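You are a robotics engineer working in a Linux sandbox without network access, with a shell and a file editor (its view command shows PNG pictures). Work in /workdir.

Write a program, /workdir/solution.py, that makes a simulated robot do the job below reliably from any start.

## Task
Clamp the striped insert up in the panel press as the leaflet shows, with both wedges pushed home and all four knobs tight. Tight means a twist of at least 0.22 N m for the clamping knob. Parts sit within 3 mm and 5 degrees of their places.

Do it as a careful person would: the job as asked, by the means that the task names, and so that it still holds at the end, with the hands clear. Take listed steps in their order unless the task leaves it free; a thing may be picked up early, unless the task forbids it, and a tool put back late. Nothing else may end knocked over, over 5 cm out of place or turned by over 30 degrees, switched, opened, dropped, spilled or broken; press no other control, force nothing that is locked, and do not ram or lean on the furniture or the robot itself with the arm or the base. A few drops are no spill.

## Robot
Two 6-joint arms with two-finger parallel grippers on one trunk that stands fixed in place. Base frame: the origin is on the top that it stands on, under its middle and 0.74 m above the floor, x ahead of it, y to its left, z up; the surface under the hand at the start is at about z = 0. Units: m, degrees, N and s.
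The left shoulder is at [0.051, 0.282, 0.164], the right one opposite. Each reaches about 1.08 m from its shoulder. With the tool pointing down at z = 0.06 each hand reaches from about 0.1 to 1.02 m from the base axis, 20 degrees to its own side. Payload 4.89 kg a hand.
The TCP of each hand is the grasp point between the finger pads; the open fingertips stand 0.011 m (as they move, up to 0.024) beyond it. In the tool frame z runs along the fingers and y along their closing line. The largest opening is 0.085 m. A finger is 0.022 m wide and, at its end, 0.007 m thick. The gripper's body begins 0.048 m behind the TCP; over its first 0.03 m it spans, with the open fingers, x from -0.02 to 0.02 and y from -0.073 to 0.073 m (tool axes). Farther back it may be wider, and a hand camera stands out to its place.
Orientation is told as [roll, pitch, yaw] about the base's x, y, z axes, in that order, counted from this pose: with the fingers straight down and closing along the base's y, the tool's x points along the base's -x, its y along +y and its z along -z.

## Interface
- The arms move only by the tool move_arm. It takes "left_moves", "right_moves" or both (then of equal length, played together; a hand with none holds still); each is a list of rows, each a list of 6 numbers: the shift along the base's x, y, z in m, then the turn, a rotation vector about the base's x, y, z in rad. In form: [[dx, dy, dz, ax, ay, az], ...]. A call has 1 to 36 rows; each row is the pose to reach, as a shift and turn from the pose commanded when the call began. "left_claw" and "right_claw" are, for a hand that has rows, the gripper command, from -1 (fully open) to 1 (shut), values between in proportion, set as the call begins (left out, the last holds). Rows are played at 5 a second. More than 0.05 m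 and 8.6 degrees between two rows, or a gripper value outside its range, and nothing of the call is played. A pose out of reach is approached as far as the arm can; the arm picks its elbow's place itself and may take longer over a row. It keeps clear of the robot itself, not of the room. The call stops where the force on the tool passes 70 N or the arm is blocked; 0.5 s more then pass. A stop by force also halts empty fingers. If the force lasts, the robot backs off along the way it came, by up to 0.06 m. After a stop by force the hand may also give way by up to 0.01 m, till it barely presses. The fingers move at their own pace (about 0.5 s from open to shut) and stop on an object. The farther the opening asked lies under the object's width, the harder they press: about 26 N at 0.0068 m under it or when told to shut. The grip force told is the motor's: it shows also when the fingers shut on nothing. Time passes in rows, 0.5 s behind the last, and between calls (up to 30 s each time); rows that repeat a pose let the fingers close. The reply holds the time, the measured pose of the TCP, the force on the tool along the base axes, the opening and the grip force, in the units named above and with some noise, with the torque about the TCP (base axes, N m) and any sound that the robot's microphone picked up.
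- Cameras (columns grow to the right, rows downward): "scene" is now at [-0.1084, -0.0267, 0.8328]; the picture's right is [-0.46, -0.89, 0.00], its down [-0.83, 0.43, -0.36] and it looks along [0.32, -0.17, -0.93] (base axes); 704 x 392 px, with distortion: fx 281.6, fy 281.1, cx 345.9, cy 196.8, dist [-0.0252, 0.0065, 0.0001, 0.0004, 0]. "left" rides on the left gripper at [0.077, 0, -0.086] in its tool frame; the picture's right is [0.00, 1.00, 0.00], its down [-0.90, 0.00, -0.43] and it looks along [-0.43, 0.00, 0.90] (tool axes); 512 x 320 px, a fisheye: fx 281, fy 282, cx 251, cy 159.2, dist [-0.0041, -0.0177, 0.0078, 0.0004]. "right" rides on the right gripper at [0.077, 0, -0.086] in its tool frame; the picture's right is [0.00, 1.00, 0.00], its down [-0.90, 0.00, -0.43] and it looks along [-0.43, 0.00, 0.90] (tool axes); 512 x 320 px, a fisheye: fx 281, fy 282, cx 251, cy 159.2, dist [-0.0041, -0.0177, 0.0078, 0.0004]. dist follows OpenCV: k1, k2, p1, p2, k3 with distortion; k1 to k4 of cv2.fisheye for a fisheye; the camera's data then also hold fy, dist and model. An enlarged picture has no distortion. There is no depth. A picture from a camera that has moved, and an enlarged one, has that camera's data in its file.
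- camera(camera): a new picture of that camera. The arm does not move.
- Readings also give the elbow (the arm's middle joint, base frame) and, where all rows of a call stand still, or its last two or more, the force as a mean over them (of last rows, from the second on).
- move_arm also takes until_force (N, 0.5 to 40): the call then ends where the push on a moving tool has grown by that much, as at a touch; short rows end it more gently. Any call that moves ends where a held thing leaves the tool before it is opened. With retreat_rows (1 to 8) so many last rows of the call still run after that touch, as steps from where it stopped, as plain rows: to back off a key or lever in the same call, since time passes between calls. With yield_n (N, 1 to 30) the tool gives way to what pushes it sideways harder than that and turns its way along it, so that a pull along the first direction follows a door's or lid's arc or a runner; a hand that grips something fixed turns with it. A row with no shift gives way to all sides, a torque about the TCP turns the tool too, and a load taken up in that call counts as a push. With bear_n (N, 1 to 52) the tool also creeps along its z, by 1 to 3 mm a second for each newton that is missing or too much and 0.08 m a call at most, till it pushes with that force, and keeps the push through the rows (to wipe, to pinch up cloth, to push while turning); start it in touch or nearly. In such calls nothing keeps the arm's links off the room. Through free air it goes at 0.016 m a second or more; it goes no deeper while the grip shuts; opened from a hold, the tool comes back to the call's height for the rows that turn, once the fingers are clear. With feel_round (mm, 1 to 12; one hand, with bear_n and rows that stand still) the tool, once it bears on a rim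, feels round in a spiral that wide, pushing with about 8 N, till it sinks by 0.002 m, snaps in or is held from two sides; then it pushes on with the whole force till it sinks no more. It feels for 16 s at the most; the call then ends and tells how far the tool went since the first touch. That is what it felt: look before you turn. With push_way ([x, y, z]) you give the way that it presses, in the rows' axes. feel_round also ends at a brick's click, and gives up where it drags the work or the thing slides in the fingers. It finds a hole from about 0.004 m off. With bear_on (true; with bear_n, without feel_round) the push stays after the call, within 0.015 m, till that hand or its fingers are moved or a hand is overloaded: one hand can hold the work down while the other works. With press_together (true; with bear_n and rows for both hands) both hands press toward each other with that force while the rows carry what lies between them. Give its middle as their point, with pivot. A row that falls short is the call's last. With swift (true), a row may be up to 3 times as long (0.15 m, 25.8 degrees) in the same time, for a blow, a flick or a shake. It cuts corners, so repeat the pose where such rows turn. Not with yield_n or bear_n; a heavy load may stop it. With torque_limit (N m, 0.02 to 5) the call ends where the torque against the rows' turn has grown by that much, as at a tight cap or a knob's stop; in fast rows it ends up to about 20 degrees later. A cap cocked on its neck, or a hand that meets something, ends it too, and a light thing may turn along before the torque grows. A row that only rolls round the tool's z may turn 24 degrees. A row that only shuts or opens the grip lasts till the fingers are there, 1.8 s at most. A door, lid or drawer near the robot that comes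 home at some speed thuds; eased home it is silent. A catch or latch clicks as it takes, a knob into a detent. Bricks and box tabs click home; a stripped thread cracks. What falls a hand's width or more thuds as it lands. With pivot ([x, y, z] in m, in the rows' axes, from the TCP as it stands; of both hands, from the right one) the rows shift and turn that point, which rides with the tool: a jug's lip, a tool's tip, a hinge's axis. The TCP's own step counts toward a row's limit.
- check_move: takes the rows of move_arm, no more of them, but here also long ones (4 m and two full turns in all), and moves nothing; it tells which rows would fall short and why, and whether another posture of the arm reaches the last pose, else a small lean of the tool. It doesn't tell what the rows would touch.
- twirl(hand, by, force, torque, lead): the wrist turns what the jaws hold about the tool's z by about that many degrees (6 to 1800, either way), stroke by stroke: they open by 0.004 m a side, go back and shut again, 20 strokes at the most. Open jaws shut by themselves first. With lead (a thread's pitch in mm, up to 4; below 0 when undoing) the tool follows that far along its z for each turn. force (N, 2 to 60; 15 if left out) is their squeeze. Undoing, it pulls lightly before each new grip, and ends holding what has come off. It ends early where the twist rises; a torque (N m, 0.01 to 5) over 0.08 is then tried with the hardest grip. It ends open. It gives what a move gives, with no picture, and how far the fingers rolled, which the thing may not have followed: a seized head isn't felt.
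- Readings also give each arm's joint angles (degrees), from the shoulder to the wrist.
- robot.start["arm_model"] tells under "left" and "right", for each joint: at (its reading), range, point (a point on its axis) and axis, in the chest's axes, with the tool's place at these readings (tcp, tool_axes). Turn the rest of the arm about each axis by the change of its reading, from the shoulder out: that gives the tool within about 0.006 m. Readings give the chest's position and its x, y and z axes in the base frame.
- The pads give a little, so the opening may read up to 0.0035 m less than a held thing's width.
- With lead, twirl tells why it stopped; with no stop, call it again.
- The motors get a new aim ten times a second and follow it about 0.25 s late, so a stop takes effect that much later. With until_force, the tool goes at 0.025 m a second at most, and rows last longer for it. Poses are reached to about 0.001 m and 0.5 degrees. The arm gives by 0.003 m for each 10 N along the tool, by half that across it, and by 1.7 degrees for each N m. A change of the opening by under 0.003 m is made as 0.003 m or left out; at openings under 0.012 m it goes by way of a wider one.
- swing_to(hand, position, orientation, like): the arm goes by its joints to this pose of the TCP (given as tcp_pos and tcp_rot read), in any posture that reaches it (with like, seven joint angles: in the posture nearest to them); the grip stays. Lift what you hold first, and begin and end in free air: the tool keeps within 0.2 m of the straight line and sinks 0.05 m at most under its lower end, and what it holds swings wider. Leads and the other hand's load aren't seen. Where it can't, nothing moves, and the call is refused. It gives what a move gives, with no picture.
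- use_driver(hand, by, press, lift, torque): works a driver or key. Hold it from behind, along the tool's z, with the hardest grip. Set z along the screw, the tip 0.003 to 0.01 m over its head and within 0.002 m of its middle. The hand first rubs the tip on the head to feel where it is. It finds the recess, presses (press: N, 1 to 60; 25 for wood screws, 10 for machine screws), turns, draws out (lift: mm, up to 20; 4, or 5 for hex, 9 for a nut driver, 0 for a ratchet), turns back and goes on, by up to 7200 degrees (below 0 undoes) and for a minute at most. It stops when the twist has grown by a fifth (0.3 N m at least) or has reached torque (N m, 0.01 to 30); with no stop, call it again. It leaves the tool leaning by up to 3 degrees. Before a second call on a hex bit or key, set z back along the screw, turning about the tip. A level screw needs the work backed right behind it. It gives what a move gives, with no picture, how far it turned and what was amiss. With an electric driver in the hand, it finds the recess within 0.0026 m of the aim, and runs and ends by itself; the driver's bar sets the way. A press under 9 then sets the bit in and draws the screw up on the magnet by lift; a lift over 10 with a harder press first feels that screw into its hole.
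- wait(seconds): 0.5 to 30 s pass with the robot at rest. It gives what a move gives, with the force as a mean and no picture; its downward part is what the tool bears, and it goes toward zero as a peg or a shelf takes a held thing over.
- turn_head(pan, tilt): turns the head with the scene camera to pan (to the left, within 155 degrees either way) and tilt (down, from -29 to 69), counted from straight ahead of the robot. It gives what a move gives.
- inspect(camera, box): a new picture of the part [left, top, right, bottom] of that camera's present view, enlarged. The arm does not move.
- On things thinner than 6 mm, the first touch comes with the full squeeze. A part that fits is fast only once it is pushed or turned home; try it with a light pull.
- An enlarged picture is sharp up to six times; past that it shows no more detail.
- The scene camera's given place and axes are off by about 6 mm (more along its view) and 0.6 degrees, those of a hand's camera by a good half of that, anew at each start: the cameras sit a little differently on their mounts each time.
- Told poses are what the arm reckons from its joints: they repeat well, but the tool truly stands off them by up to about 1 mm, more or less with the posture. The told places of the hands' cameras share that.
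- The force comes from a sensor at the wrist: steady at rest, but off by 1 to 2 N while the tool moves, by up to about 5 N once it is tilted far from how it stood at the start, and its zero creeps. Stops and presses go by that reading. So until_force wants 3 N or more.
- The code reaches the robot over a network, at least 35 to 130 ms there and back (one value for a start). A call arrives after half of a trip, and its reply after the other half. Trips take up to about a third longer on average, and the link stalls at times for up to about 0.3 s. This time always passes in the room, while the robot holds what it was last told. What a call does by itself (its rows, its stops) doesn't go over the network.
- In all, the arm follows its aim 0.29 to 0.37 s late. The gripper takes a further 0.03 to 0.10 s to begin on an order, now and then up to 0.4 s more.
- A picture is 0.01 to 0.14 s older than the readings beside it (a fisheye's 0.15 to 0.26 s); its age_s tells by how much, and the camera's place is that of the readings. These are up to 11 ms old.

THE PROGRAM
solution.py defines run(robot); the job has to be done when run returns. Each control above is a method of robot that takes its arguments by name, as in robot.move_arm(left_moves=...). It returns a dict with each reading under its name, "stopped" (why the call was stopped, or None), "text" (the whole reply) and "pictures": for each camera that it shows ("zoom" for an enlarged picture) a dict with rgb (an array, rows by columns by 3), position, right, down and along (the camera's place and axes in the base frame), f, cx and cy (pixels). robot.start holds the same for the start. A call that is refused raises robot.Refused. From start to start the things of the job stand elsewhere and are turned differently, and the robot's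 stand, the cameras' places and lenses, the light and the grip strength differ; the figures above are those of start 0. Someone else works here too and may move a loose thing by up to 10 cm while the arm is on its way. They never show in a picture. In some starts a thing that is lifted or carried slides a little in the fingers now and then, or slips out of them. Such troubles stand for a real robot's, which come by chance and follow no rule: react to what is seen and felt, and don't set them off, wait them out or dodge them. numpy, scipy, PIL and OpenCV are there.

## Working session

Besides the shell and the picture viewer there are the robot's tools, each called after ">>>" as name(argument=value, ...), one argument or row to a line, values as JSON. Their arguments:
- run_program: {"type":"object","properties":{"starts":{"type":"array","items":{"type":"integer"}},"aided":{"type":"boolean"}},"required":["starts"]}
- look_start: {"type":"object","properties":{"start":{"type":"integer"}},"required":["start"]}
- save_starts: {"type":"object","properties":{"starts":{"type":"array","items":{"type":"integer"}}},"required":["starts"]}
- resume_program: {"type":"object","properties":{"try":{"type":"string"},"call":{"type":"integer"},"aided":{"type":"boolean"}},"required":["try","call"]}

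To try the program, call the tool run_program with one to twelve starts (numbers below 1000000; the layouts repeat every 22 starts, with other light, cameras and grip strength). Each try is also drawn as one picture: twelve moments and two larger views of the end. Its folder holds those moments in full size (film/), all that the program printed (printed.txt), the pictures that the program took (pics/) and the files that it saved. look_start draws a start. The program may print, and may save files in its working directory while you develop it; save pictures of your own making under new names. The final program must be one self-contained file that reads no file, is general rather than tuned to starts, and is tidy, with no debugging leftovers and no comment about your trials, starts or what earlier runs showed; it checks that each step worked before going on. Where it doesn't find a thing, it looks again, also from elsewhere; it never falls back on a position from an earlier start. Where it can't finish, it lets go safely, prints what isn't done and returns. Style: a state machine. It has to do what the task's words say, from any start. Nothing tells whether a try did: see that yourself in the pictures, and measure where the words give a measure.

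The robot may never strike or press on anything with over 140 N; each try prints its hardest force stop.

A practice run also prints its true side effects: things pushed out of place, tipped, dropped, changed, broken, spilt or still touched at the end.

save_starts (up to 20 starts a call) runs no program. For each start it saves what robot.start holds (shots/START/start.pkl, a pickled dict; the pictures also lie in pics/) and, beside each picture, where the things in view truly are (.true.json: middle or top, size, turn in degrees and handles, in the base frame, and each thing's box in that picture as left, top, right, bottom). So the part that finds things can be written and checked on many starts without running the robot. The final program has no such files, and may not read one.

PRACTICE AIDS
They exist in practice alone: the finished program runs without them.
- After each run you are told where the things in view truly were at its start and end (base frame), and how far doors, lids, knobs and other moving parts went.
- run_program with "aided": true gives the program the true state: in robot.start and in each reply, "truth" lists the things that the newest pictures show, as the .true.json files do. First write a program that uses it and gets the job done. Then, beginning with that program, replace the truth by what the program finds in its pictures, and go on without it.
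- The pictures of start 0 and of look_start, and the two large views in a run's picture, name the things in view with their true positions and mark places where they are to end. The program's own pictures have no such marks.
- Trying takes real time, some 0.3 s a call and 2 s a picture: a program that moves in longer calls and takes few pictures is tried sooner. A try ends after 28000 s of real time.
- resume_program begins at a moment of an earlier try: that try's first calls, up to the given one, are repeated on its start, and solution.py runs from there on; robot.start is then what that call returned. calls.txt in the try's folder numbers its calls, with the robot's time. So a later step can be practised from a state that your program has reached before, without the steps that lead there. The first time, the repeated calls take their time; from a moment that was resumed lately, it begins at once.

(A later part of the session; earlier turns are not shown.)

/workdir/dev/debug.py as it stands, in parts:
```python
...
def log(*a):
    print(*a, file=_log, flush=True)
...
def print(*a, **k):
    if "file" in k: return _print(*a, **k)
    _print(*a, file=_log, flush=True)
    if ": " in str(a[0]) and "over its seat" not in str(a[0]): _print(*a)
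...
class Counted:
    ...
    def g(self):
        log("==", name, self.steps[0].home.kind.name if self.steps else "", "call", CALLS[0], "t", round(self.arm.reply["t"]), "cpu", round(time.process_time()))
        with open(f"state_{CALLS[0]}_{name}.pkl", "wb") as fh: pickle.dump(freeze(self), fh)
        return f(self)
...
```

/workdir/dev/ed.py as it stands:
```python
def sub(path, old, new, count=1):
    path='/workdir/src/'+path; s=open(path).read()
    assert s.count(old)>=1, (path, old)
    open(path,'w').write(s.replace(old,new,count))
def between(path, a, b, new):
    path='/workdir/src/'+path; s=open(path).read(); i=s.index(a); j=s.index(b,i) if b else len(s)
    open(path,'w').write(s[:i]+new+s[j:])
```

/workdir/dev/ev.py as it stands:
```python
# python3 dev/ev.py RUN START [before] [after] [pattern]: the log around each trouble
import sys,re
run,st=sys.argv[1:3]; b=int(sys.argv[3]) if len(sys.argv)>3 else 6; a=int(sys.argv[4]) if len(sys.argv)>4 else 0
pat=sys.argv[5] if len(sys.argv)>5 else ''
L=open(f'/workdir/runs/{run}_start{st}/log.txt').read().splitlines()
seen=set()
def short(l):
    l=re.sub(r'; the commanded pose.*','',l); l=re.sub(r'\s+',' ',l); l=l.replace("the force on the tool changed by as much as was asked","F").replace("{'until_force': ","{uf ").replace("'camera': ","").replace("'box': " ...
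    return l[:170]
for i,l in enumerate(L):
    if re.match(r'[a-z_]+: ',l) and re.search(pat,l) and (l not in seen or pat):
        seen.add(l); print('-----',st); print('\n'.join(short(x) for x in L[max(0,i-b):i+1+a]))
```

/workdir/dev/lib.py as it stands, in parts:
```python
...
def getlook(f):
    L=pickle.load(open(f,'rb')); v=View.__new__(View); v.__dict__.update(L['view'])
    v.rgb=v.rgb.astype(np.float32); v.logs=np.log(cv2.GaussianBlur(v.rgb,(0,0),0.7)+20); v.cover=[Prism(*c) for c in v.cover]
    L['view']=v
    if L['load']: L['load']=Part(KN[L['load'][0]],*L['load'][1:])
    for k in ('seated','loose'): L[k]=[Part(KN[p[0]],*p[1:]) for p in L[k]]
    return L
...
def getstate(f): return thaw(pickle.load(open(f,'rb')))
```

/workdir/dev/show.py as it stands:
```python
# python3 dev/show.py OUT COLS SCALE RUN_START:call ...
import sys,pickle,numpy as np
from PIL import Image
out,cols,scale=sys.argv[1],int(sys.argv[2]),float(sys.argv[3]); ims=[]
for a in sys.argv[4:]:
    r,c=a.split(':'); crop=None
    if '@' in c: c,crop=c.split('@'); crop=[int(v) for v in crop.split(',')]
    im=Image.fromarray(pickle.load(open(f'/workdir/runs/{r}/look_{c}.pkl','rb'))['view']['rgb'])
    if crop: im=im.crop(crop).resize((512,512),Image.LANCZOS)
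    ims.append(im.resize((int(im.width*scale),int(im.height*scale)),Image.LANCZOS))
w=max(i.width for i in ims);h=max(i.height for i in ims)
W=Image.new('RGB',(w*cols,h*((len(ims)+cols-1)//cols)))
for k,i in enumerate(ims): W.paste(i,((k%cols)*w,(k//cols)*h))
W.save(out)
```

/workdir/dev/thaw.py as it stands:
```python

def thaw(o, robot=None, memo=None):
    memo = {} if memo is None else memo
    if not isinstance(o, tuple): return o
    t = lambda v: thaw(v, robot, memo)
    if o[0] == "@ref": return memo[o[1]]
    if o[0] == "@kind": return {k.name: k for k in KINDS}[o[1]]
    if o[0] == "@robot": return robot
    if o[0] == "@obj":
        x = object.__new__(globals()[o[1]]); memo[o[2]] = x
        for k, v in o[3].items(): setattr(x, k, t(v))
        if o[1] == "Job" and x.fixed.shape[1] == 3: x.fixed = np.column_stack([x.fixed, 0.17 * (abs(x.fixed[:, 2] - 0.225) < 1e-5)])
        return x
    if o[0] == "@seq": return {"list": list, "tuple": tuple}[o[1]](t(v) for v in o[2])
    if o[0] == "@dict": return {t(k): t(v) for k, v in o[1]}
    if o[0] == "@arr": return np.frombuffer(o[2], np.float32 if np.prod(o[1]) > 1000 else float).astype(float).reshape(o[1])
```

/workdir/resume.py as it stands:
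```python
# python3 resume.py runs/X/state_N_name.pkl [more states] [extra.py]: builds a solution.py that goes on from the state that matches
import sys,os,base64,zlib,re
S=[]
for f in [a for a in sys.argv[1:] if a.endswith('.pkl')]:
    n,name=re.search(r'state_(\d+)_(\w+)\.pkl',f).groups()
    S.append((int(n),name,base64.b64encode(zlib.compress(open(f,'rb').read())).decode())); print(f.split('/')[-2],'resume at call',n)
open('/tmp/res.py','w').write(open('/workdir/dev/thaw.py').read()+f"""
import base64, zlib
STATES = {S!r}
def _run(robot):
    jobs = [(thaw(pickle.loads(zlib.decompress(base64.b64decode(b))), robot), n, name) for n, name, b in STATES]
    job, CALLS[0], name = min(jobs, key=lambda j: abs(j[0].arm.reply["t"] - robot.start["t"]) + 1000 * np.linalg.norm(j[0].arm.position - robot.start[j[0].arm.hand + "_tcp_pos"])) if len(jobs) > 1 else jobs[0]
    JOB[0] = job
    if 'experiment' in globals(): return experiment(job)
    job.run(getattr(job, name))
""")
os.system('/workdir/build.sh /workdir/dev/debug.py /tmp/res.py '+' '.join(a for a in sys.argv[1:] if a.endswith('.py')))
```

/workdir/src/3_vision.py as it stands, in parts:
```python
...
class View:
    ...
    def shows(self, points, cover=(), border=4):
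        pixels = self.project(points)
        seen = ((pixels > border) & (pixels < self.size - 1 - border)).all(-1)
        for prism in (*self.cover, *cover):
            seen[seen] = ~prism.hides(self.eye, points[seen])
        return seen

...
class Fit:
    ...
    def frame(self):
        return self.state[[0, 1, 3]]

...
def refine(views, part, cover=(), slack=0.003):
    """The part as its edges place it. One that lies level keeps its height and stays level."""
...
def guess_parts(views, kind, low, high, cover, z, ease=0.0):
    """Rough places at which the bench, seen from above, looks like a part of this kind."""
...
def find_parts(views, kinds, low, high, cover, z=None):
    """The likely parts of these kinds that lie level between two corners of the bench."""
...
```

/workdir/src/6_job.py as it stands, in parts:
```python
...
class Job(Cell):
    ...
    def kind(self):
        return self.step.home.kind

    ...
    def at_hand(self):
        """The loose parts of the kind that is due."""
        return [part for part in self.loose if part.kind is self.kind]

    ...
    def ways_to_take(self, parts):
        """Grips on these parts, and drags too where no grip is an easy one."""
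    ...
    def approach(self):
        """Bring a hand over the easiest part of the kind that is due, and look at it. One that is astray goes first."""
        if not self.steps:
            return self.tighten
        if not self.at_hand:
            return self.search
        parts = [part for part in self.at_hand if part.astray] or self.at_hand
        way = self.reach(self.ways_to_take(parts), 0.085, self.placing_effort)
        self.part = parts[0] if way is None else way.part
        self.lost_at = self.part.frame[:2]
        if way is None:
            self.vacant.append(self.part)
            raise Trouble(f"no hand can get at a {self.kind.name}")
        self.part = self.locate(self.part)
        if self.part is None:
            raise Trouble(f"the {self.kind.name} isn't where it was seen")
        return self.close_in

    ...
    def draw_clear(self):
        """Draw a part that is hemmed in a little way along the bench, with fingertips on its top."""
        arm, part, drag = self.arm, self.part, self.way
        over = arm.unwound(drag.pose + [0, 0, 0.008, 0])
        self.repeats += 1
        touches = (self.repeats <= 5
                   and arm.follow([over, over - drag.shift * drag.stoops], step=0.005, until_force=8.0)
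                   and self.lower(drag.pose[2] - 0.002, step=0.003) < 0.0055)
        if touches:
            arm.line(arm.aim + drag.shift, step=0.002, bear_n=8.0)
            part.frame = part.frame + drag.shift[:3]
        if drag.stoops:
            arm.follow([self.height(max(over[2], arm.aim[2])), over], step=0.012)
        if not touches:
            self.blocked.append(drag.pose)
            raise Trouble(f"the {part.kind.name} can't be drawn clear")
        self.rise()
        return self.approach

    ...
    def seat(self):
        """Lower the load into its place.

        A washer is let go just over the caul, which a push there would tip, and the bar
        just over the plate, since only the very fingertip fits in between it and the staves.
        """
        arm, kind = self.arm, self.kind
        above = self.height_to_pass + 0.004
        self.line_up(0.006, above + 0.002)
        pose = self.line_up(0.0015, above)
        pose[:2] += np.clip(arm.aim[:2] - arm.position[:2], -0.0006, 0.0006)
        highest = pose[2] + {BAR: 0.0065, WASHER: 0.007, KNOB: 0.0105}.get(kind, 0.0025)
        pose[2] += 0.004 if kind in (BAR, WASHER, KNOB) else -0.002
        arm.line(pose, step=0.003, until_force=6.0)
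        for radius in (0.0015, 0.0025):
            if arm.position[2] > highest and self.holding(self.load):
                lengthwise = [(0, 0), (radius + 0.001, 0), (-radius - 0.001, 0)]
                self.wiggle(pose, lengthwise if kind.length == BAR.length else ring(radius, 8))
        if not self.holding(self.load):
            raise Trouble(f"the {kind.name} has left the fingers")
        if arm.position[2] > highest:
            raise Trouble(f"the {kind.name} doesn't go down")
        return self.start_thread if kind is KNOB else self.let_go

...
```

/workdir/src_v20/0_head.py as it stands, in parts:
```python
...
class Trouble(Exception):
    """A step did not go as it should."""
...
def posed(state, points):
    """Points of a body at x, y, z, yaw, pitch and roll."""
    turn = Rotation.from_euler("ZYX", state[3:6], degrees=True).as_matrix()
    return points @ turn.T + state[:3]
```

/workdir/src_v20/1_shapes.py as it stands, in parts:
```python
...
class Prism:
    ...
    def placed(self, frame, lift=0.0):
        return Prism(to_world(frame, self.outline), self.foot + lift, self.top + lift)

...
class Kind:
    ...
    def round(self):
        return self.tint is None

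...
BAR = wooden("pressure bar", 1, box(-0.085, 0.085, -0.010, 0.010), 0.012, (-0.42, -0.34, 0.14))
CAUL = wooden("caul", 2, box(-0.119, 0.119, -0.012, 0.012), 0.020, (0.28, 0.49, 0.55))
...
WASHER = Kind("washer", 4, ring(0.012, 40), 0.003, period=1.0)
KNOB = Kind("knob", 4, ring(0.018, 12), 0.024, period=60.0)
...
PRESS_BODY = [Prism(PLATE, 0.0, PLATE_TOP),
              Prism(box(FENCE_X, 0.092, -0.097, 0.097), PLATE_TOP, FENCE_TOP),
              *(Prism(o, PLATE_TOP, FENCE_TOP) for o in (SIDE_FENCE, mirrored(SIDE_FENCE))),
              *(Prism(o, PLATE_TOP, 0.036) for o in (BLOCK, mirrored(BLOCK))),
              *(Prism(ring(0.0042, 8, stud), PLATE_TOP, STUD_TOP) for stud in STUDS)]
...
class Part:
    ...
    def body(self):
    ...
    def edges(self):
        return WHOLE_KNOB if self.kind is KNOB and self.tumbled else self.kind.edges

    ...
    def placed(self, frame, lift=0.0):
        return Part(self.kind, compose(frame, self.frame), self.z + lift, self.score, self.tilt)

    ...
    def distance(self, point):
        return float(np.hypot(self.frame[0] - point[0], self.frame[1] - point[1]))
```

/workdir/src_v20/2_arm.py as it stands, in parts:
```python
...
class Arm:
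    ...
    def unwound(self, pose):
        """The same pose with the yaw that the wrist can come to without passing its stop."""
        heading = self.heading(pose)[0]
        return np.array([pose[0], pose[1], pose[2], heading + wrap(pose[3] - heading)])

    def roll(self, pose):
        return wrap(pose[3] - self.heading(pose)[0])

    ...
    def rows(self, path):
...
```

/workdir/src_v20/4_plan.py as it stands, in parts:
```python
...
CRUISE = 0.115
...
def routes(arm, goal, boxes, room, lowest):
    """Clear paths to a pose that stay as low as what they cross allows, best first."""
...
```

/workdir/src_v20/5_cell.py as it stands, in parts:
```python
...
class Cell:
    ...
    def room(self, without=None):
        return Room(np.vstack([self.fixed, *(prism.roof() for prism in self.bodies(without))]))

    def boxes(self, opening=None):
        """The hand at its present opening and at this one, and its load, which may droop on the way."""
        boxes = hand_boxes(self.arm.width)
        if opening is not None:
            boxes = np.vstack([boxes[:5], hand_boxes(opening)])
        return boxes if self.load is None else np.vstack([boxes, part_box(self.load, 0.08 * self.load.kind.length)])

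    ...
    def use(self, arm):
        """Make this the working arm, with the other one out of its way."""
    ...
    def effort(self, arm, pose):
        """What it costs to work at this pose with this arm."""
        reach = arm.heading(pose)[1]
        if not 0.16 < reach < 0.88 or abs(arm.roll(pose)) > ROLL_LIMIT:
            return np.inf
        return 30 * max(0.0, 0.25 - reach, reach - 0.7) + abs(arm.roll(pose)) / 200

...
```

```bash
cd /workdir; grep -v "fit_stray" runs/029_start13/log.txt | awk '/== approach knob/{c++} c>=4' | sed 's/  */ /g' | cut -c1-170 | head -90
```

```text
== approach knob call 647 t 1122 cpu 139
 # 649 r 36 [ 0.1321 0.0167 0.1185 45.5172] 0.0 err [-0.1 0.3 0.1] [-0.3, 0.4] F [-0.2 0.3 -0.4] w 0.0 
 # 650 r 6 [ 0.1167 0.0278 0.1332 56.106 ] 0.0 err [-0.6 0.3 -0.1] [-0.2, 0.3] F [-0.2 1.1 0. ] w 0.0 
 # 651 inspect {'camera': 'right', 'box': [185, 60, 317, 186]}
== close_in knob call 651 t 1134 cpu 140
 # 653 r 15 [ 0.1596 0.0245 0.0652 90. ] 0.085 err [ 0.6 -0.2 0.2] [-0.2, 0.3] F [-1. 0.5 0.7] w 0.0852 
== draw_clear knob call 653 t 1139 cpu 141
 # 654 r 5 [ 0.1596 0.0245 0.0432 90. ] {'until_force': 8.0} err [0.3 0.2 0.2] [-0.2, 0.4] F [-0.5 0.7 1.2] w 0.0852 
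 # 655 r 4 [ 0.1596 0.0245 0.0332 90. ] {'until_force': 6.0} err [-0.1 0.3 1.5] [0.1, 0.3] F [0.3 0.4 4.7] w 0.0855 
 # 656 r 12 [ 0.1819 0.0158 0.0332 90. ] {'bear_n': 8.0} err [-1.1 0.7 0.8] [0.7, 0.0] F [-4.3 0.9 8.8] w 0.0855 
 # 657 r 8 [ 0.1808 0.0165 0.115 90. ] err [ 1.1 -1.1 -2.9] [-0.8, 0.0] F [-0.6 0.4 0.6] w 0.0852 
== approach knob call 657 t 1147 cpu 141
 # 659 r 11 [ 0.1359 0.0158 0.1202 143.7577] 0.05 err [-0.3 0. -0.5] [-0.3, 0.1] F [-0.1 0.3 0.3] w 0.0504 
 # 660 inspect {'camera': 'right', 'box': [183, 68, 322, 198]}
approach: the knob isn't where it was seen
== recover knob call 660 t 1150 cpu 142
 # 662 r 2 [ 0.1357 0.0158 0.1197 143.8003] err [0.3 0.4 0.3] [0.4, -0.1] F [-0.4 0.1 0.2] w 0.0504 
== search knob call 662 t 1153 cpu 142
 # 664 r 11 [ 0.1359 0.0158 0.22 135. ] 0.085 err [ 0.1 -0.1 0.3] [0.2, -0.1] F [-0.4 0.8 -0.6] w 0.0852 
 # 665 inspect {'camera': 'right', 'box': [127, 0, 373, 211]}
 # 667 r 6 [ 0.1289 -0.0478 0.22 135. ] err [0.5 0.1 0.7] [0.2, -0.1] F [-0.5 0.6 -0.4] w 0.0852 
 # 668 inspect {'camera': 'right', 'box': [95, 17, 328, 235]}
 # 670 r 6 [ 0.1996 0.0229 0.22 135. ] err [0. 0.6 0.5] [0.2, -0.1] F [-1. 0.9 -0.2] w 0.0852 
 # 671 inspect {'camera': 'right', 'box': [173, 17, 407, 235]}
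 scan knob [0.1359 0.0158] found [(array([ 0.1357, 0.015 , 0. , 24.7808, 0. , 0. ]), np.float64(0.94))]
 truth [([0.135, 0.015, 0.012], -36.0, 0, [0.0, 0.024]), ([0.2, -0.06, 0.074], 49.0, 0, [0.062, 0.086])]
== approach knob call 671 t 1160 cpu 179
 # 673 r 8 [ 0.1357 0.015 0.1202 144.7808] 0.05 err [0.6 0.4 0.5] [0.3, 0.2] F [ 0.1 0.7 -0.3] w 0.0504 
 # 674 inspect {'camera': 'right', 'box': [183, 69, 321, 198]}
approach: the knob isn't where it was seen
== recover knob call 674 t 1192 cpu 179
 # 676 r 2 [ 0.1363 0.0154 0.1208 144.4995] err [ 0. -0.1 -0.1] [-0.1, -0.1] F [-0.5 0.3 0.4] w 0.0504 
== search knob call 676 t 1194 cpu 179
 # 678 r 15 [ 0.1357 0.015 0.22 90. ] 0.085 err [ 0. -0.4 0.4] [-0.3, -0.4] F [ 0.1 0.1 -0.4] w 0.0852 
 # 679 inspect {'camera': 'right', 'box': [128, 0, 375, 214]}
 # 681 r 6 [ 0.1857 -0.025 0.22 90. ] err [-0.5 -0.2 -0.5] [-0.1, -0.1] F [-0.5 0.8 0.4] w 0.0852 
 # 682 inspect {'camera': 'right', 'box': [173, 14, 405, 238]}
 # 684 r 5 [ 0.1857 0.055 0.22 90. ] err [-0.7 0.1 0. ] [-0.1, -0.1] F [-0.6 0.3 0.1] w 0.0852 
 # 685 inspect {'camera': 'right', 'box': [166, 0, 416, 187]}
 scan knob [0.1357 0.015 ] found [(array([ 0.1356, 0.015 , 0. , 24.8544, 0. , 0. ]), np.float64(0.94))]
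 truth [([0.135, 0.015, 0.012], -36.0, 0, [0.0, 0.024]), ([0.2, -0.06, 0.074], 49.0, 0, [0.062, 0.086])]
== approach knob call 685 t 1202 cpu 206
 # 687 r 12 [ 0.1356 0.015 0.1202 144.8544] 0.05 err [-0.6 -0.2 -0.4] [0.0, 0.0] F [ 0.2 0.1 -0.1] w 0.0504 
 # 688 inspect {'camera': 'right', 'box': [182, 68, 320, 198]}
approach: the knob isn't where it was seen
== recover knob call 688 t 1232 cpu 206
 # 690 r 2 [ 0.1351 0.0148 0.1198 144.9 ] err [0. 0. 0.] [0.0, 0.0] F [ 0.2 0.3 -0.2] w 0.0504 
== search knob call 690 t 1234 cpu 206
 # 692 r 16 [ 0.1356 0.015 0.22 90. ] 0.085 err [-0.2 0.1 0.3] [-0.3, -0.4] F [-0.4 0.3 -0.1] w 0.0852 
 # 693 inspect {'camera': 'right', 'box': [128, 0, 375, 213]}
 # 695 r 6 [ 0.1856 -0.025 0.22 90. ] err [-0.1 0.4 0.2] [-0.1, 0.0] F [-0.8 -0.3 -0.6] w 0.0852 
 # 696 inspect {'camera': 'right', 'box': [173, 14, 405, 238]}
 # 698 r 5 [ 0.1856 0.055 0.22 90. ] err [-0.3 0.4 0.1] [-0.1, 0.0] F [-1.4 0. -0.2] w 0.0852 
 # 699 inspect {'camera': 'right', 'box': [166, 0, 416, 187]}
 scan knob [0.1356 0.015 ] found [(array([ 0.1355, 0.015 , 0. , 24.6122, 0. , 0. ]), np.float64(0.97))]
 truth [([0.135, 0.015, 0.012], -36.0, 0, [0.0, 0.024]), ([0.2, -0.06, 0.074], 49.0, 0, [0.062, 0.086])]
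== approach knob call 699 t 1242 cpu 234
 # 701 r 12 [ 0.1355 0.015 0.1202 144.6122] 0.05 err [0.6 0.5 0.2] [-0.1, -0.3] F [-0.2 0.7 0.5] w 0.0504 
 # 702 inspect {'camera': 'right', 'box': [184, 67, 322, 197]}
approach: the knob isn't where it was seen
== recover knob call 702 t 1273 cpu 234
 # 704 r 2 [ 0.1361 0.0155 0.1204 144.4997] err [-0.1 0.2 0.1] [0.0, 0.4] F [-0.6 0.8 0.5] w 0.0504 
== search knob call 704 t 1276 cpu 234
 # 706 r 15 [ 0.1355 0.015 0.22 90. ] 0.085 err [-0.3 -0.1 0.2] [0.3, 0.1] F [-0.7 0.3 0.2] w 0.0852 
 # 707 inspect {'camera': 'right', 'box': [126, 0, 373, 215]}
 # 709 r 6 [ 0.1855 -0.025 0.22 90. ] err [-0.7 -0.8 0.4] [0.3, 0.1] F [-1.2 0.5 0.3] w 0.0852 
 # 710 inspect {'camera': 'right', 'box': [171, 15, 403, 238]}
 # 712 r 5 [ 0.1855 0.055 0.22 90. ] err [-0. 0.5 0.1] [-0.3, 0.1] F [-1. -0.2 0. ] w 0.0852 
 # 713 inspect {'camera': 'right', 'box': [167, 0, 417, 188]}
 scan knob [0.1355 0.015 ] found [(array([ 0.1355, 0.0151, 0. , 24.9362, 0. , 0. ]), np.float64(0.96))]
 truth [([0.135, 0.015, 0.012], -36.0, 0, [0.0, 0.024]), ([0.2, -0.06, 0.074], 49.0, 0, [0.062, 0.086])]
== approach knob call 713 t 1284 cpu 262
 # 715 r 12 [ 0.1355 0.0151 0.1202 144.9362] 0.05 err [ 0.4 0.6 -0.5] [-0.2, 0.0] F [-0.3 0.5 -0.1] w 0.0504 
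 # 716 inspect {'camera': 'right', 'box': [184, 68, 322, 198]}
approach: the knob isn't where it was seen
== recover knob call 716 t 1314 cpu 263
 # 718 r 2 [ 0.1359 0.0157 0.1197 144.6 ] err [0. 0. 0.] [-0.2, 0.0] F [-0.6 0.7 -0.2] w 0.0504 
== search knob call 718 t 1317 cpu 263
 # 720 r 11 [ 0.1355 0.0151 0.22 135. ] 0.085 err [0.1 0. 0.2] [-0.3, 0.1] F [-0.7 0.1 0. ] w 0.0852 
 # 721 inspect {'camera': 'right', 'box': [129, 0, 376, 212]}
 # 723 r 6 [ 0.1284 -0.0486 0.22 135. ] err [ 0. -0.1 -0.1] [-0.3, 0.1] F [-0.6 0.9 -0.5] w 0.0852 
 # 724 inspect {'camera': 'right', 'box': [95, 18, 329, 236]}
 # 726 r 6 [ 0.1991 0.0221 0.22 135. ] err [ 0.1 -0. 0.1] [-0.2, 0.1] F [-0.8 0. 0. ] w 0.0852 
 # 727 inspect {'camera': 'right', 'box': [174, 18, 407, 236]}
 scan knob [0.1355 0.0151] found [(array([ 0.1357, 0.0149, 0. , 24.6666, 0. , 0. ]), np.float64(0.94))]
 truth [([0.135, 0.015, 0.012], -36.0, 0, [0.0, 0.024]), ([0.2, -0.06, 0.074], 49.0, 0, [0.062, 0.086])]
== approach knob call 727 t 1324 cpu 291
 # 729 r 8 [ 0.1357 0.0149 0.1202 144.6666] 0.05 err [-0.2 0.2 0.4] [0.2, -0.1] F [-0.6 0.4 0.8] w 0.0504 
 # 730 inspect {'camera': 'right', 'box': [182, 67, 320, 197]}
approach: the knob isn't where it was seen
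```

```bash
cd /workdir && python3 dev/show.py /tmp/a.png 3 0.8 029_start13:651 029_start13:674 029_start13:665; python3 - <<'E'
import sys
sys.path.insert(0,'/workdir/dev')
from lib import *
j=getstate('/workdir/runs/029_start13/state_671_approach.pkl')
L=getlook('/workdir/runs/029_start13/look_674.pkl'); view=L['view']
part=[p for p in j.loose if p.kind is KNOB][0]; print(part.state)
cover=[prism.placed(j.press) for prism in PRESS_BODY]+j.shades
reach=.053; low,high=part.frame[:2]-reach-.02,part.frame[:2]+reach+.02
print([(g.state,g.score) for g in guess_parts([view],KNOB,low,high,cover,0.0,ease=.4)])
print([(p.state,p.score) for p in find_parts([view],[KNOB],low,high,cover,0.0)])
p=refine([view],part,cover,.002); print(p.state,p.score)
print(view.shows(posed(part.state,KNOB.edges.points),cover).mean(), view.eye)
E
```

```text
[ 0.1357  0.015   0.     24.7808  0.      0.    ]
[(array([ 0.1437, -0.003 ,  0.    ,  0.    ,  0.    ,  0.    ]), np.float32(0.629992)), (array([0.1547, 0.015 , 0.    , 0.    , 0.    , 0.    ]), np.float32(0.46640328)), (array([0.1347, 0.015 , 0.    , 0.    , 0.    , 0.    ]), np.float32(0.31040815)), (array([ 0.1227, -0.001 ,  0.    ,  0.    ,  0.    ,  0.    ]), np.float32(0.24702139)), (array([ 0.1697, -0.002 ,  0.    ,  0.    ,  0.    ,  0.    ]), np.float32(0.19052161))]
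[]
[ 0.1354  0.0151  0.     23.7433  0.      0.    ] 0.862797619047619
1.0 [ 0.1992 -0.032   0.212 ]
```

View /tmp/a.png

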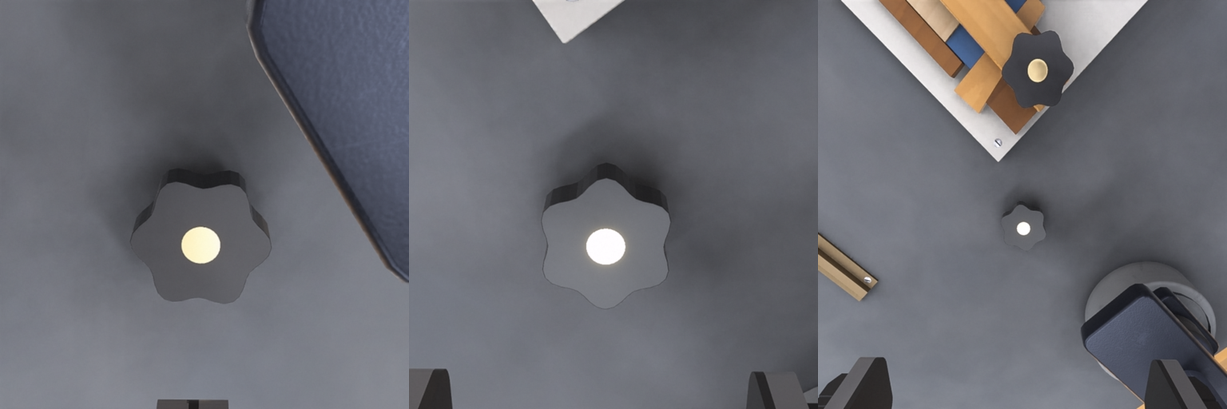

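```bash
cd /workdir && python3 dev/ev.py 029 13 7 0 "drawn clear" | grep -v fit_stray; grep "scan wedge\|truth" runs/029_start13/log.txt | head -12 | sed 's/  */ /g' | cut -c1-220; python3 dev/ev.py 029 19 5 0 "no hand"| grep -v fit_stray;  grep "scan walnut\|truth" runs/029_start19/log.txt | head -8 | sed 's/  */ /g' | cut -c1-320
```

```text
----- 13
 # 299 l 9 [ 0.3999 0.1376 0.1314 -43.4283] 0.012 err [-0.4 0.2 0.2] [0.1, 0.0] F [-0.2 1. -0.4] w 0.0123 
 # 300 inspect {'left', [162, 54, 339, 216]}
== close_in wedge call 300 t 513 cpu 55
 # 302 l 7 [ 0.4035 0.1343 0.077 -43.4494] 0.012 err [0.1 0.2 0. ] [0.1, 0.0] F [-0.2 0.3 -0.3] w 0.0123 
== draw_clear wedge call 302 t 517 cpu 57
 # 303 l 5 [ 0.4035 0.1343 0.055 -43.4494] {uf 8.0} err [0.3 0.2 0.1] [0.1, 0.0] F [-0.1 0.1 -0.9] w 0.0123 
 # 304 l 4 [ 0.4035 0.1343 0.045 -43.4494] {uf 6.0} err [0.8 0. 6.9] [0.0, 0.0] F [-0.4 0.5 -0.2] w 0.0123 stopped in row 4 (left hand): F
draw_clear: the wedge can't be drawn clear
----- 13
 # 317 l 5 [ 0.4076 0.1303 0.132 -44.6258] 0.012 err [0.7 0.2 0.1] [0.0, -0.1] F [-0.3 1. 0.1] w 0.012 
 # 318 inspect {'left', [160, 39, 340, 206]}
== close_in wedge call 318 t 544 cpu 71
 # 320 l 7 [ 0.4076 0.1306 0.0771 -44.7194] 0.012 err [0.7 0.5 0.4] [0.0, -0.1] F [-0.1 1. 0.1] w 0.012 
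== draw_clear wedge call 320 t 548 cpu 73
 # 321 l 5 [ 0.4076 0.1306 0.0551 -44.7194] {uf 8.0} err [0.7 0.5 0.1] [0.0, -0.1] F [ 0.2 0.9 -0.5] w 0.012 
 # 322 l 4 [ 0.4076 0.1306 0.0451 -44.7194] {uf 6.0} err [ 1.2 -0.1 6.4] [-0.1, -0.1] F [-0.3 0.2 -0.1] w 0.012 stopped in row 4 (left hand): F
draw_clear: the wedge can't be drawn clear
----- 13
 # 335 l 5 [ 0.4001 0.138 0.1324 -45.5328] 0.012 err [0. 0.4 0.1] [-0.2, 0.3] F [-0.3 0.3 -0.3] w 0.012 
 # 336 inspect {'left', [162, 55, 339, 217]}
== close_in wedge call 336 t 574 cpu 86
 # 338 l 7 [ 0.3999 0.1382 0.0772 -45.6173] 0.012 err [ 0.6 -0.1 0.1] [-0.2, 0.3] F [-0.3 0.4 0. ] w 0.012 
== draw_clear wedge call 338 t 578 cpu 88
 # 339 l 5 [ 0.3999 0.1382 0.0552 -45.6173] {uf 8.0} err [ 0. -0. -0.] [-0.2, 0.3] F [-0.2 -0.5 -0.9] w 0.012 
 # 340 l 4 [ 0.3999 0.1382 0.0452 -45.6173] {uf 6.0} err [0.7 0.2 6.1] [-0.2, 0.3] F [-0.1 0.1 0.3] w 0.012 stopped in row 4 (left hand): F
draw_clear: the wedge can't be drawn clear
----- 13
 # 354 l 4 [ 0.4031 0.1361 0.1314 131.0419] 0.012 err [-0.4 -0.7 0.1] [0.2, -0.1] F [0.3 0.1 0. ] w 0.012 
 # 355 inspect {'left', [159, 45, 337, 212]}
== close_in wedge call 355 t 611 cpu 102
 # 357 l 7 [ 0.4032 0.1357 0.0765 131.033 ] 0.012 err [-0.3 -0.4 0.1] [0.2, -0.1] F [-0.3 0.1 -0.1] w 0.012 
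== draw_clear wedge call 357 t 615 cpu 104
 # 358 l 5 [ 0.4032 0.1357 0.0545 131.033 ] {uf 8.0} err [-0.4 -0.4 0.3] [0.3, -0.1] F [-0.3 1.1 -0.4] w 0.012 
 # 359 l 4 [ 0.4032 0.1357 0.0445 131.033 ] {uf 6.0} err [ 0.5 -1. 6.7] [0.3, 0.0] F [-0.2 0.7 0.4] w 0.012 stopped in row 4 (left hand): F
draw_clear: the wedge can't be drawn clear
 scan wedge [0.3896 0.0843] found [(array([ 0.4035, 0.1342, 0.0099, -133.4283, -16.2262, 13.8275]), np.float64(0.96))]
 truth [([0.404, 0.136, 0.016], -133.0, 22, [-0.002, 0.034]), ([0.225, -0.054, 0.03], 94.0, 0, [0.024, 0.036])]
 scan wedge [0.4035 0.1342] found [(array([ 0.404 , 0.1339, 0.0105, -134.6258, -16.1074, 17.9972]), np.float64(1.0))]
 truth [([0.404, 0.136, 0.016], -135.0, 22, [-0.002, 0.034])]
 scan wedge [0.404 0.1339] found [(array([ 0.4036, 0.1344, 0.0109, -135.5328, -16.0011, 17.0281]), np.float64(0.97))]
 truth [([0.403, 0.136, 0.016], -135.0, 22, [-0.002, 0.034])]
 scan wedge [0.4036 0.1344] found [(array([ 0.4031, 0.1361, 0.0099, -138.9581, -14.4104, 19.2053]), np.float64(1.0))]
 truth [([0.403, 0.138, 0.016], -139.0, 26, [-0.002, 0.033])]
 scan wedge [0.4031 0.1361] found [(array([ 0.4091, 0.1359, 0. , -165.495 , 0. , 0. ]), np.float64(0.82))]
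 truth [([0.409, 0.136, 0.006], -166.0, 0, [0.0, 0.012])]
 truth [([0.135, 0.015, 0.012], -36.0, 0, [0.0, 0.024]), ([0.2, -0.06, 0.074], 49.0, 0, [0.062, 0.086])]
 truth [([0.135, 0.015, 0.012], -36.0, 0, [0.0, 0.024]), ([0.2, -0.06, 0.074], 49.0, 0, [0.062, 0.086])]
----- 19
 # 137 check ["row 27 (row 27: the arm would meet the robot's body; short by 0.008 m and 0.0 degrees; n
 # 138 check ["row 27 (row 27: the arm would meet the robot's body; short by 0.008 m and 0.0 degrees; n
 # 139 check ["row 26 (row 26: the arm would meet the robot's body; short by 0.008 m and 0.0 degrees; n
 # 140 check ["row 27 (row 27: the arm would meet the robot's body; short by 0.008 m and 0.0 degrees; n
 # 141 check ["row 27 (row 27: the arm would meet the robot's body; short by 0.008 m and 0.0 degrees; n
approach: no hand can get at a walnut strip
----- 19
 # 163 check ["row 13 (row 13: the arm would meet the robot's body; short by 0.007 m and 0.0 degrees; n
 # 164 check ["row 13 (row 13: the arm would meet the robot's body; short by 0.007 m and 0.0 degrees; n
 # 165 check ["row 13 (row 13: the arm would meet the robot's body; short by 0.005 m and 0.0 degrees; n
 # 166 check ["row 13 (row 13: the arm would meet the robot's body; short by 0.005 m and 0.0 degrees; n
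 # 167 check ["row 13 (row 13: the arm would meet the robot's body; short by 0.005 m and 0.0 degrees; n
approach: no hand can get at a walnut strip
 scan walnut strip [ 0.2217 -0.3912] found [(array([ 0.2223, -0.3919, 0. , 102.4573, 0. , 0. ]), np.float64(0.99))]
 truth [([0.223, -0.392, 0.007], -77.0, 0, [0.0, 0.014])]
 scan walnut strip [ 0.2223 -0.3919] found [(array([ 0.2224, -0.3918, 0. , 102.5381, 0. , 0. ]), np.float64(0.93))]
 truth [([0.223, -0.392, 0.007], -77.0, 0, [0.0, 0.014])]
```

```bash
cd /workdir && python3 dev/ev.py 029 18 16 0 "caul doesn|can't take" | grep -v fit_stray
```

```text
----- 18
 fit press_in d [-0.16 0.05 0. -0.01 0. 0. ] sup 0.99 76
 # 321 l 3 [ 0.266 -0.0592 0.1029 -0.0859] err [ 0. -0. 0.3] [-0.5, -0.1] F [-0.6 -0.2 -0.4] w 0.024 
 # 322 inspect {'left', [165, 0, 338, 257]}
 fit fit_held d [-0.02 0.02 -0.07 0.02 0.08 0. ] sup 0.87 71
 fit fit_held d [-0.17 0.07 0.13 0.07 -0.12 0. ] sup 0.87 71
 fit fit_held d [-0.06 -0.02 -0.32 -0. 0.22 0. ] sup 0.87 71
 fit fit_held d [-0.11 0.13 0.56 0.1 -0.36 0. ] sup 0.87 71
 fit press_in d [-0.28 0.07 0. -0. 0. 0. ] sup 0.91 75
 # 323 l 3 [ 0.2659 -0.0592 0.101 -0.0933] err [ 0.2 0.1 -0.1] [-0.5, -0.1] F [-0.9 -0.7 -0.8] w 0.024 
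 # 324 l 13 [ 0.2657 -0.0592 0.0645 -0.0933] {uf 6.0} err [ 0.2 -0.2 4.7] [-0.4, -0.8] F [-0.7 0.2 0. ] w 0.024 stopped in row 13 (left hand): F
 # 325 l 11 [ 0.2667 -0.0603 0.0677 -0.0933] {uf 20.0} err [-0.9 0.4 1.4] [0.2, 0.2] F [-2.9 0.4 3. ] w 0.024 
 # 326 l 1 [ 0.2657 -0.0592 0.0677 -0.0933] err [0. 0.1 1.4] [0.3, 0.2] F [ 0.6 -0.1 2.6] w 0.024 
 # 327 l 2 [ 0.2657 -0.0592 0.0645 -0.0933] {uf 6.0} err [0. 0.1 4.7] [0.3, 0.3] F [-0.5 0. 0.7] w 0.024 stopped in row 2 (left hand): F
 # 328 l 17 [ 0.2674 -0.061 0.0677 -0.0933] {uf 20.0} err [-1.2 0.8 1.2] [0.1, 0.3] F [-4.3 3.6 4.2] w 0.024 
 # 329 l 1 [ 0.2657 -0.0592 0.0677 -0.0933] err [ 0. -0.1 1.6] [-0.2, 0.2] F [ 0.6 -1.1 2.2] w 0.024 
 # 330 l 2 [ 0.2657 -0.0592 0.0645 -0.0933] {uf 6.0} err [ 0. -0.1 4.8] [-0.1, 0.3] F [-0.1 -0.5 0.3] w 0.024 stopped in row 2 (left hand): F
seat: the caul doesn't go down
----- 18
 # 580 r 4 [ 0.0739 0.0909 0.0462 111.7064] {'bear_n': 8.0} err [-0.6 -0.3 1.7] [-0.1, 0.0] F [ 0.7 -3.1 6.8] w 0.0 
 # 581 r 7 [ 0.0733 0.0906 0.115 111.4 ] err [-0.3 0.2 -2. ] [-0.1, -0.1] F [ 0.9 -0.6 0.3] w 0.0 
== approach knob call 581 t 970 cpu 63
 # 583 r 25 [ 0.0739 0.0909 0.1202 21.7064] 0.05 err [ 0.3 -0. -0.3] [0.5, 0.1] F [ 1.1 -0.2 0.7] w 0.0506 
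 # 584 inspect {'right', [181, 68, 319, 198]}
== close_in knob call 584 t 976 cpu 63
 # 586 r 7 [ 0.0736 0.0908 0.0652 21.6552] 0.05 err [ 0.6 -0. -0.1] [0.5, 0.1] F [ 1.1 -0.6 1. ] w 0.0506 
== pick knob call 586 t 978 cpu 63
 # 587 r 8 [ 0.0736 0.0908 0.0352 21.6552] {uf 6.0} err [ 0.7 -0. -0.1] [0.5, 0.1] F [ 0.6 -0.8 0.7] w 0.0506 
 # 588 r 1 [ 0.0736 0.0908 0.0352 21.6552] 0.0 err [ 0.7 -0.1 0. ] [0.5, 0.1] F [ 0.9 -0.4 1.4] w 0.0358 
 # 589 r 4 [ 0.0736 0.0908 0.0552 21.6552] err [ 0.6 -0.2 -0.4] [0.5, 0.1] F [ 0.7 -0.7 0.9] w 0.0358 
 # 590 inspect {'right', [142, 122, 358, 253]}
 fit fit_held d [-0.43 0.17 -0.01 -0.24 0. 0. ] sup 0.91 96
 fit fit_held d [-0.97 0.16 0.79 0.14 0. 0. ] sup 0.84 96
 fit fit_held d [-1.32 0.14 0.78 -0.58 0.72 0. ] sup 0.86 96
== carry knob call 590 t 984 cpu 63
carry: this hand can't take the knob to its place
```

```bash
cd /workdir && grep -v "fit " runs/029_start19/log.txt | awk '/== approach walnut/{c++} c>=2' | sed 's/  */ /g' | cut -c1-215 | awk '!/check/ || NR%6==0' | head -60; for f in runs/02[89]_start*/log.txt; do awk '/== seat caul/{s=1} s&&/until_force.: 6/{print; s=0}' $f | sed 's/.*err//' | awk '{gsub(/[\[\]]/,""); printf "%s ", $3}'; done
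```

```text
== approach walnut strip call 125 t 242 cpu 32
 # 126 r 36 [ 0.3522 -0.7397 0.38 -65.5799] err [-0.9 -0.7 -0.1] [-0.1, 0.1] F [-0.2 -0.1 0.4] w 0.0 
 # 127 r 20 [ -0.3171 -0.6997 0.38 -160. ] err [-0.8 0.4 0.1] [-0.1, 0.1] F [0.7 0.3 0.1] w 0.0 
 # 128 l 34 [ 0.4311 0.2556 0.38 -4.6844] err [-0.1 -0.5 0. ] [0.1, 0.1] F [-0.6 0.3 -0.7] w 0.0853 
 # 129 l 2 [ 0.3923 0.1923 0.38 -15. ] err [-0.2 -0.8 -0.3] [0.3, 0.0] F [-0.1 -0.2 -0.7] w 0.0853 
 # 130 check ["row 27 (row 27: the arm would meet the robot's body; short by 0.013 m and 0.0 degrees; n
 # 136 check ["row 26 (row 26: the arm would meet the robot's body; short by 0.008 m and 0.0 degrees; n
approach: no hand can get at a walnut strip
== recover walnut strip call 141 t 264 cpu 32
 # 143 l 2 [ 0.3924 0.192 0.3796 -14.8 ] err [0. 0. 0.] [0.1, 0.0] F [-0.4 -0.5 -0.7] w 0.0853 
== search walnut strip call 143 t 268 cpu 32
 # 145 l 27 [ 0.2217 -0.3912 0.22 -45. ] 0.085 err [0.2 0.1 0.6] [0.3, -0.2] F [-0.4 -0.2 -1.2] w 0.0853 
 # 146 inspect {'camera': 'left', 'box': [77, 0, 423, 247]}
 # 148 l 8 [ 0.2288 -0.3275 0.22 -45. ] err [ 0.1 -0.8 0.1] [0.3, -0.2] F [ 0.1 -1.5 -0.3] w 0.0853 
 # 149 inspect {'camera': 'left', 'box': [51, 0, 383, 267]}
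 # 154 l 6 [ 0.2854 -0.3841 0.22 -45. ] err [ 0. -0.5 0.3] [0.3, -0.1] F [-0.1 -0.7 -1.2] w 0.0853 
 # 155 inspect {'camera': 'left', 'box': [42, 0, 390, 226]}
 scan walnut strip [ 0.2217 -0.3912] found [(array([ 0.2223, -0.3919, 0. , 102.4573, 0. , 0. ]), np.float64(0.99))]
 truth [([0.223, -0.392, 0.007], -77.0, 0, [0.0, 0.014])]
== approach walnut strip call 155 t 280 cpu 38
 # 158 check ["row 13 (row 13: the arm would meet the robot's body; short by 0.012 m and 0.0 degrees; n
 # 164 check ["row 13 (row 13: the arm would meet the robot's body; short by 0.007 m and 0.0 degrees; n
approach: no hand can get at a walnut strip
== recover walnut strip call 167 t 280 cpu 38
 # 169 l 2 [ 0.2853 -0.3846 0.2204 -44.8995] err [ 0.1 0. -0.1] [0.0, 0.2] F [-0.6 -0.1 -1.3] w 0.0853 
== search walnut strip call 169 t 290 cpu 38
 # 171 l 6 [ 0.2223 -0.3919 0.22 -45. ] 0.085 err [0.2 0.4 0.7] [0.0, 0.2] F [ 0.4 -0.3 -0.6] w 0.0853 
 # 172 inspect {'camera': 'left', 'box': [78, 0, 423, 249]}
 # 174 l 8 [ 0.2293 -0.3283 0.22 -45. ] err [-0. 0.6 0. ] [0.0, 0.2] F [ 0.1 -1.2 -0.5] w 0.0853 
 # 175 inspect {'camera': 'left', 'box': [52, 0, 383, 269]}
 # 176 check ['row 5, 6, 7, 8, 9 (row 5: the arm would meet the other arm; short by 0.007 m and 0.0 deg
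 # 180 l 6 [ 0.2859 -0.3849 0.22 -45. ] err [ 0.4 0.7 -0.5] [-0.3, 0.0] F [-0.4 -0.5 -0.2] w 0.0853 
 # 181 inspect {'camera': 'left', 'box': [43, 0, 391, 227]}
 scan walnut strip [ 0.2223 -0.3919] found [(array([ 0.2224, -0.3918, 0. , 102.5381, 0. , 0. ]), np.float64(0.93))]
 truth [([0.223, -0.392, 0.007], -77.0, 0, [0.0, 0.014])]
== approach walnut strip call 181 t 298 cpu 43
 # 186 check ["row 12 (row 12: the arm would meet the robot's body; short by 0.011 m and 0.0 degrees; n
 # 192 l 13 [ 0.2148 -0.3576 0.1135 -77.4619] 0.028 err [-0.2 0.2 0.2] [-0.3, 0.2] F [-0.4 -0.3 -0.3] w 0.0275 
 # 193 inspect {'camera': 'left', 'box': [109, 27, 396, 281]}
== close_in walnut strip call 193 t 308 cpu 43
 # 195 l 9 [ 0.2201 -0.3811 0.0585 -77.5118] 0.028 err [0.1 0.3 0.3] [-0.3, 0.2] F [-0.1 0.2 -0.5] w 0.0275 
== pick walnut strip call 195 t 311 cpu 43
 # 196 l 8 [ 0.2201 -0.3811 0.0285 -77.5118] {'until_force': 6.0} err [0.2 0.1 0.3] [-0.3, 0.2] F [ 0.1 -0.1 0.1] w 0.0275 
 # 197 l 1 [ 0.2201 -0.3811 0.0285 -77.5118] 0.0 err [0.2 0.1 0.4] [-0.3, 0.2] F [-0.4 0.1 -0.3] w 0.0141 
 # 198 l 4 [ 0.2201 -0.3811 0.0485 -77.5118] err [ 0.1 0.2 -0.4] [-0.3, 0.2] F [ 0.2 -0.9 -0.8] w 0.0141 
 # 199 inspect {'camera': 'left', 'box': [168, 0, 337, 247]}
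== carry walnut strip call 199 t 316 cpu 44
 # 201 l 29 [ 0.2747 -0.1089 0.0793 -90.1784] err [0.1 0.6 0.2] [-0.4, 0.0] F [ 0.2 0.1 -0.6] w 0.0141 
== seat walnut strip call 201 t 324 cpu 44
 # 202 inspect {'camera': 'left', 'box': [173, 0, 332, 247]}
 # 203 l 3 [ 0.2751 -0.1086 0.0739 -90.1105] err [0.2 0.2 0. ] [-0.4, 0.0] F [-0.5 -0.7 -0.4] w 0.0141 
 # 204 inspect {'camera': 'left', 'box': [186, 0, 319, 246]}
 # 205 l 3 [ 0.2749 -0.1086 0.0723 -90.0923] err [ 0.6 -0. 0.6] [-0.4, 0.0] F [-0.5 -0.2 -0.4] w 0.0141 
 # 206 l 7 [ 0.2743 -0.1086 0.0523 -90.0923] {'until_force': 6.0} err [0.6 0.3 0.6] [-0.4, 0.0] F [-0.4 -1.1 1.1] w 0.0141 
== let_go walnut strip call 206 t 329 cpu 44
 # 207 l 1 [ 0.2743 -0.1086 0.0523 -90.0923] 0.0196 err [0.6 0.3 0.6] [-0.4, 0.0] F [-0.4 -0.7 -0.1] w 0.0199 
 # 208 l 7 [ 0.2743 -0.1086 0.115 -90.0923] err [0.6 0.4 0.3] [-0.4, 0.0] F [-0.6 -0.1 -0.5] w 0.0199 
== push_up walnut strip call 208 t 333 cpu 44
 # 210 l 7 [ 0.25 -0.12 0.0717 -90.0093] 0.0 err [0.6 0.4 0.1] [-0.4, 0.0] F [ 0.1 -0.8 -0.2] w 0.0 
 # 211 l 5 [ 0.25 -0.12 0.0517 -90.0093] {'until_force': 6.0} err [ 0.7 0.3 -0.2] [-0.4, 0.1] F [-0.7 -0.6 -0.1] w 0.0 
3.5 2.2 1.7 1.3 3.4 1.8 2.1 2.1 1.8 2.1 3.7 2.1 4.1 1.9 2. 2.7 0.6 3.2 1.9 2. 3.3 2. 1.4 2.3 0.8 1.1 0.4 1.5 2.3 2.1 2.3 1.1 4.7 1.2 2.4 1.7 2.4 2. 3.9 2.4 2.1 1.6 3.9 2.4 2.6 1.5 2.6 
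```

```bash
cd /workdir && python3 - <<'E'
import sys
sys.path.insert(0,'/workdir/dev')
from lib import *
for n in (125,155,181):
    j=getstate(f'/workdir/runs/029_start19/state_{n}_approach.pkl')
    w=j.ways_to_take(j.at_hand); print(n,[(p.kind.name,p.frame) for p in j.loose if p.distance(j.at_hand[0].frame)<.2])
    for g in sorted(w,key=lambda g:g.cost)[:12]: print('  ',g.pose,g.shift,round(g.cost,2),g.opening,[round(j.effort(a,g.pose),2) for a in j.arms],round(j.arms[0].roll(g.pose)))
E
grep -h "robot's body" runs/029_start19/printed.txt | head -3
```

```text
125 [('walnut strip', array([  0.2217,  -0.3912, 102.4278]))]
   [  0.2241  -0.4019   0.0285 102.4278] None 0.27 0.028 [inf, inf] 172
   [  0.2194  -0.3804   0.0285 282.4278] None 0.28 0.028 [np.float64(3.2), inf] -8
   [  0.2258  -0.4097   0.0285 102.4278] None 0.58 0.028 [inf, inf] 172
   [  0.2177  -0.3726   0.0285 282.4278] None 0.6 0.028 [np.float64(2.95), inf] -8
   [  0.2276  -0.4175   0.0285 102.4278] None 0.89 0.028 [inf, inf] 172
   [  0.2159  -0.3648   0.0285 282.4278] None 0.92 0.028 [np.float64(2.71), inf] -8
   [  0.2293  -0.4253   0.0285 102.4278] None 1.19 0.028 [inf, inf] 172
   [  0.2142  -0.357    0.0285 282.4278] None 1.24 0.028 [np.float64(2.47), inf] -9
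155 [('walnut strip', array([  0.2223,  -0.3919, 102.4573]))]
   [  0.2246  -0.4027   0.0285 102.4573] None 0.25 0.028 [inf, inf] 172
   [  0.2199  -0.3812   0.0285 282.4573] None 0.27 0.028 [np.float64(3.22), inf] -8
   [  0.2264  -0.4105   0.0285 102.4573] None 0.56 0.028 [inf, inf] 172
   [  0.2182  -0.3734   0.0285 282.4573] None 0.59 0.028 [np.float64(2.98), inf] -8
   [  0.2281  -0.4183   0.0285 102.4573] None 0.87 0.028 [inf, inf] 172
   [  0.2164  -0.3656   0.0285 282.4573] None 0.91 0.028 [np.float64(2.74), inf] -8
   [  0.2298  -0.4261   0.0285 102.4573] None 1.16 0.028 [inf, inf] 172
   [  0.2147  -0.3578   0.0285 282.4573] None 1.23 0.028 [np.float64(2.49), inf] -9
181 [('walnut strip', array([  0.2224,  -0.3918, 102.5381]))]
   [  0.2248  -0.4025   0.0285 102.5381] None 0.24 0.028 [inf, inf] 172
   [  0.22    -0.3811   0.0285 282.5381] None 0.26 0.028 [np.float64(3.22), inf] -8
   [  0.2265  -0.4103   0.0285 102.5381] None 0.55 0.028 [inf, inf] 172
   [  0.2183  -0.3732   0.0285 282.5381] None 0.58 0.028 [np.float64(2.98), inf] -8
   [  0.2283  -0.4181   0.0285 102.5381] None 0.87 0.028 [inf, inf] 172
   [  0.2165  -0.3654   0.0285 282.5381] None 0.9 0.028 [np.float64(2.73), inf] -8
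   [  0.23    -0.426    0.0285 102.5381] None 1.15 0.028 [inf, inf] 172
   [  0.2148  -0.3576   0.0285 282.5381] None 1.22 0.028 [np.float64(2.49), inf] -8
```

```bash
cd /workdir && PYTHONPATH=dev python3 - <<'E'
from ed import *
sub('6_job.py','''        over = arm.unwound(drag.pose + [0, 0, 0.008, 0])
''','''        raised = part.body.top - part.z - part.kind.height
        over = arm.unwound(drag.pose + [0, 0, 0.008 + raised, 0])
''')
sub('6_job.py','step=0.003) < 0.0055)','step=0.003) < 0.0055 + raised)')
sub('6_job.py','{BAR: 0.0065, WASHER: 0.007, KNOB: 0.0105}','{BAR: 0.0065, CAUL: 0.005, WASHER: 0.007, KNOB: 0.0105}')
sub('6_job.py','''        if self.part is None:
            raise Trouble(f"the {self.kind.name} isn't where''','''        if self.part is None:
            self.blocked.append(way.pose)
            raise Trouble(f"the {self.kind.name} isn't where''')
E
cat > /tmp/exp.py <<'E'

def experiment(job):
    job.use(job.arms[0])
    arm = job.arm
    ways = sorted(job.ways_to_take(job.at_hand), key=lambda g: g.cost)
    for g in [w for w in ways if job.effort(arm, w.pose) < 99][::3]:
        goal = g.pose + [0, 0, 0.085, 0]
        for path in routes(arm, goal, job.boxes(g.opening), job.room(), CRUISE)[:2]:
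            for tail in ([], [arm.unwound(g.pose)], [arm.unwound(g.pose + [0, 0, z, 0]) for z in (.06, .04, .02, 0)]):
                p = [*path[:-2][::max(1, math.ceil(len(path) / 30))], *path[-2:], *tail][-36:]
                r = job.robot._r.check_move(left_moves=arm.rows(p)) if hasattr(job.robot, "_r") else job.robot.check_move(left_moves=arm.rows(p))
                log(g.pose, len(p), len(tail), r["text"][:700])
E
python3 resume.py runs/029_start19/state_125_approach.pkl /tmp/exp.py
```

```text
029_start19 resume at call 125
```

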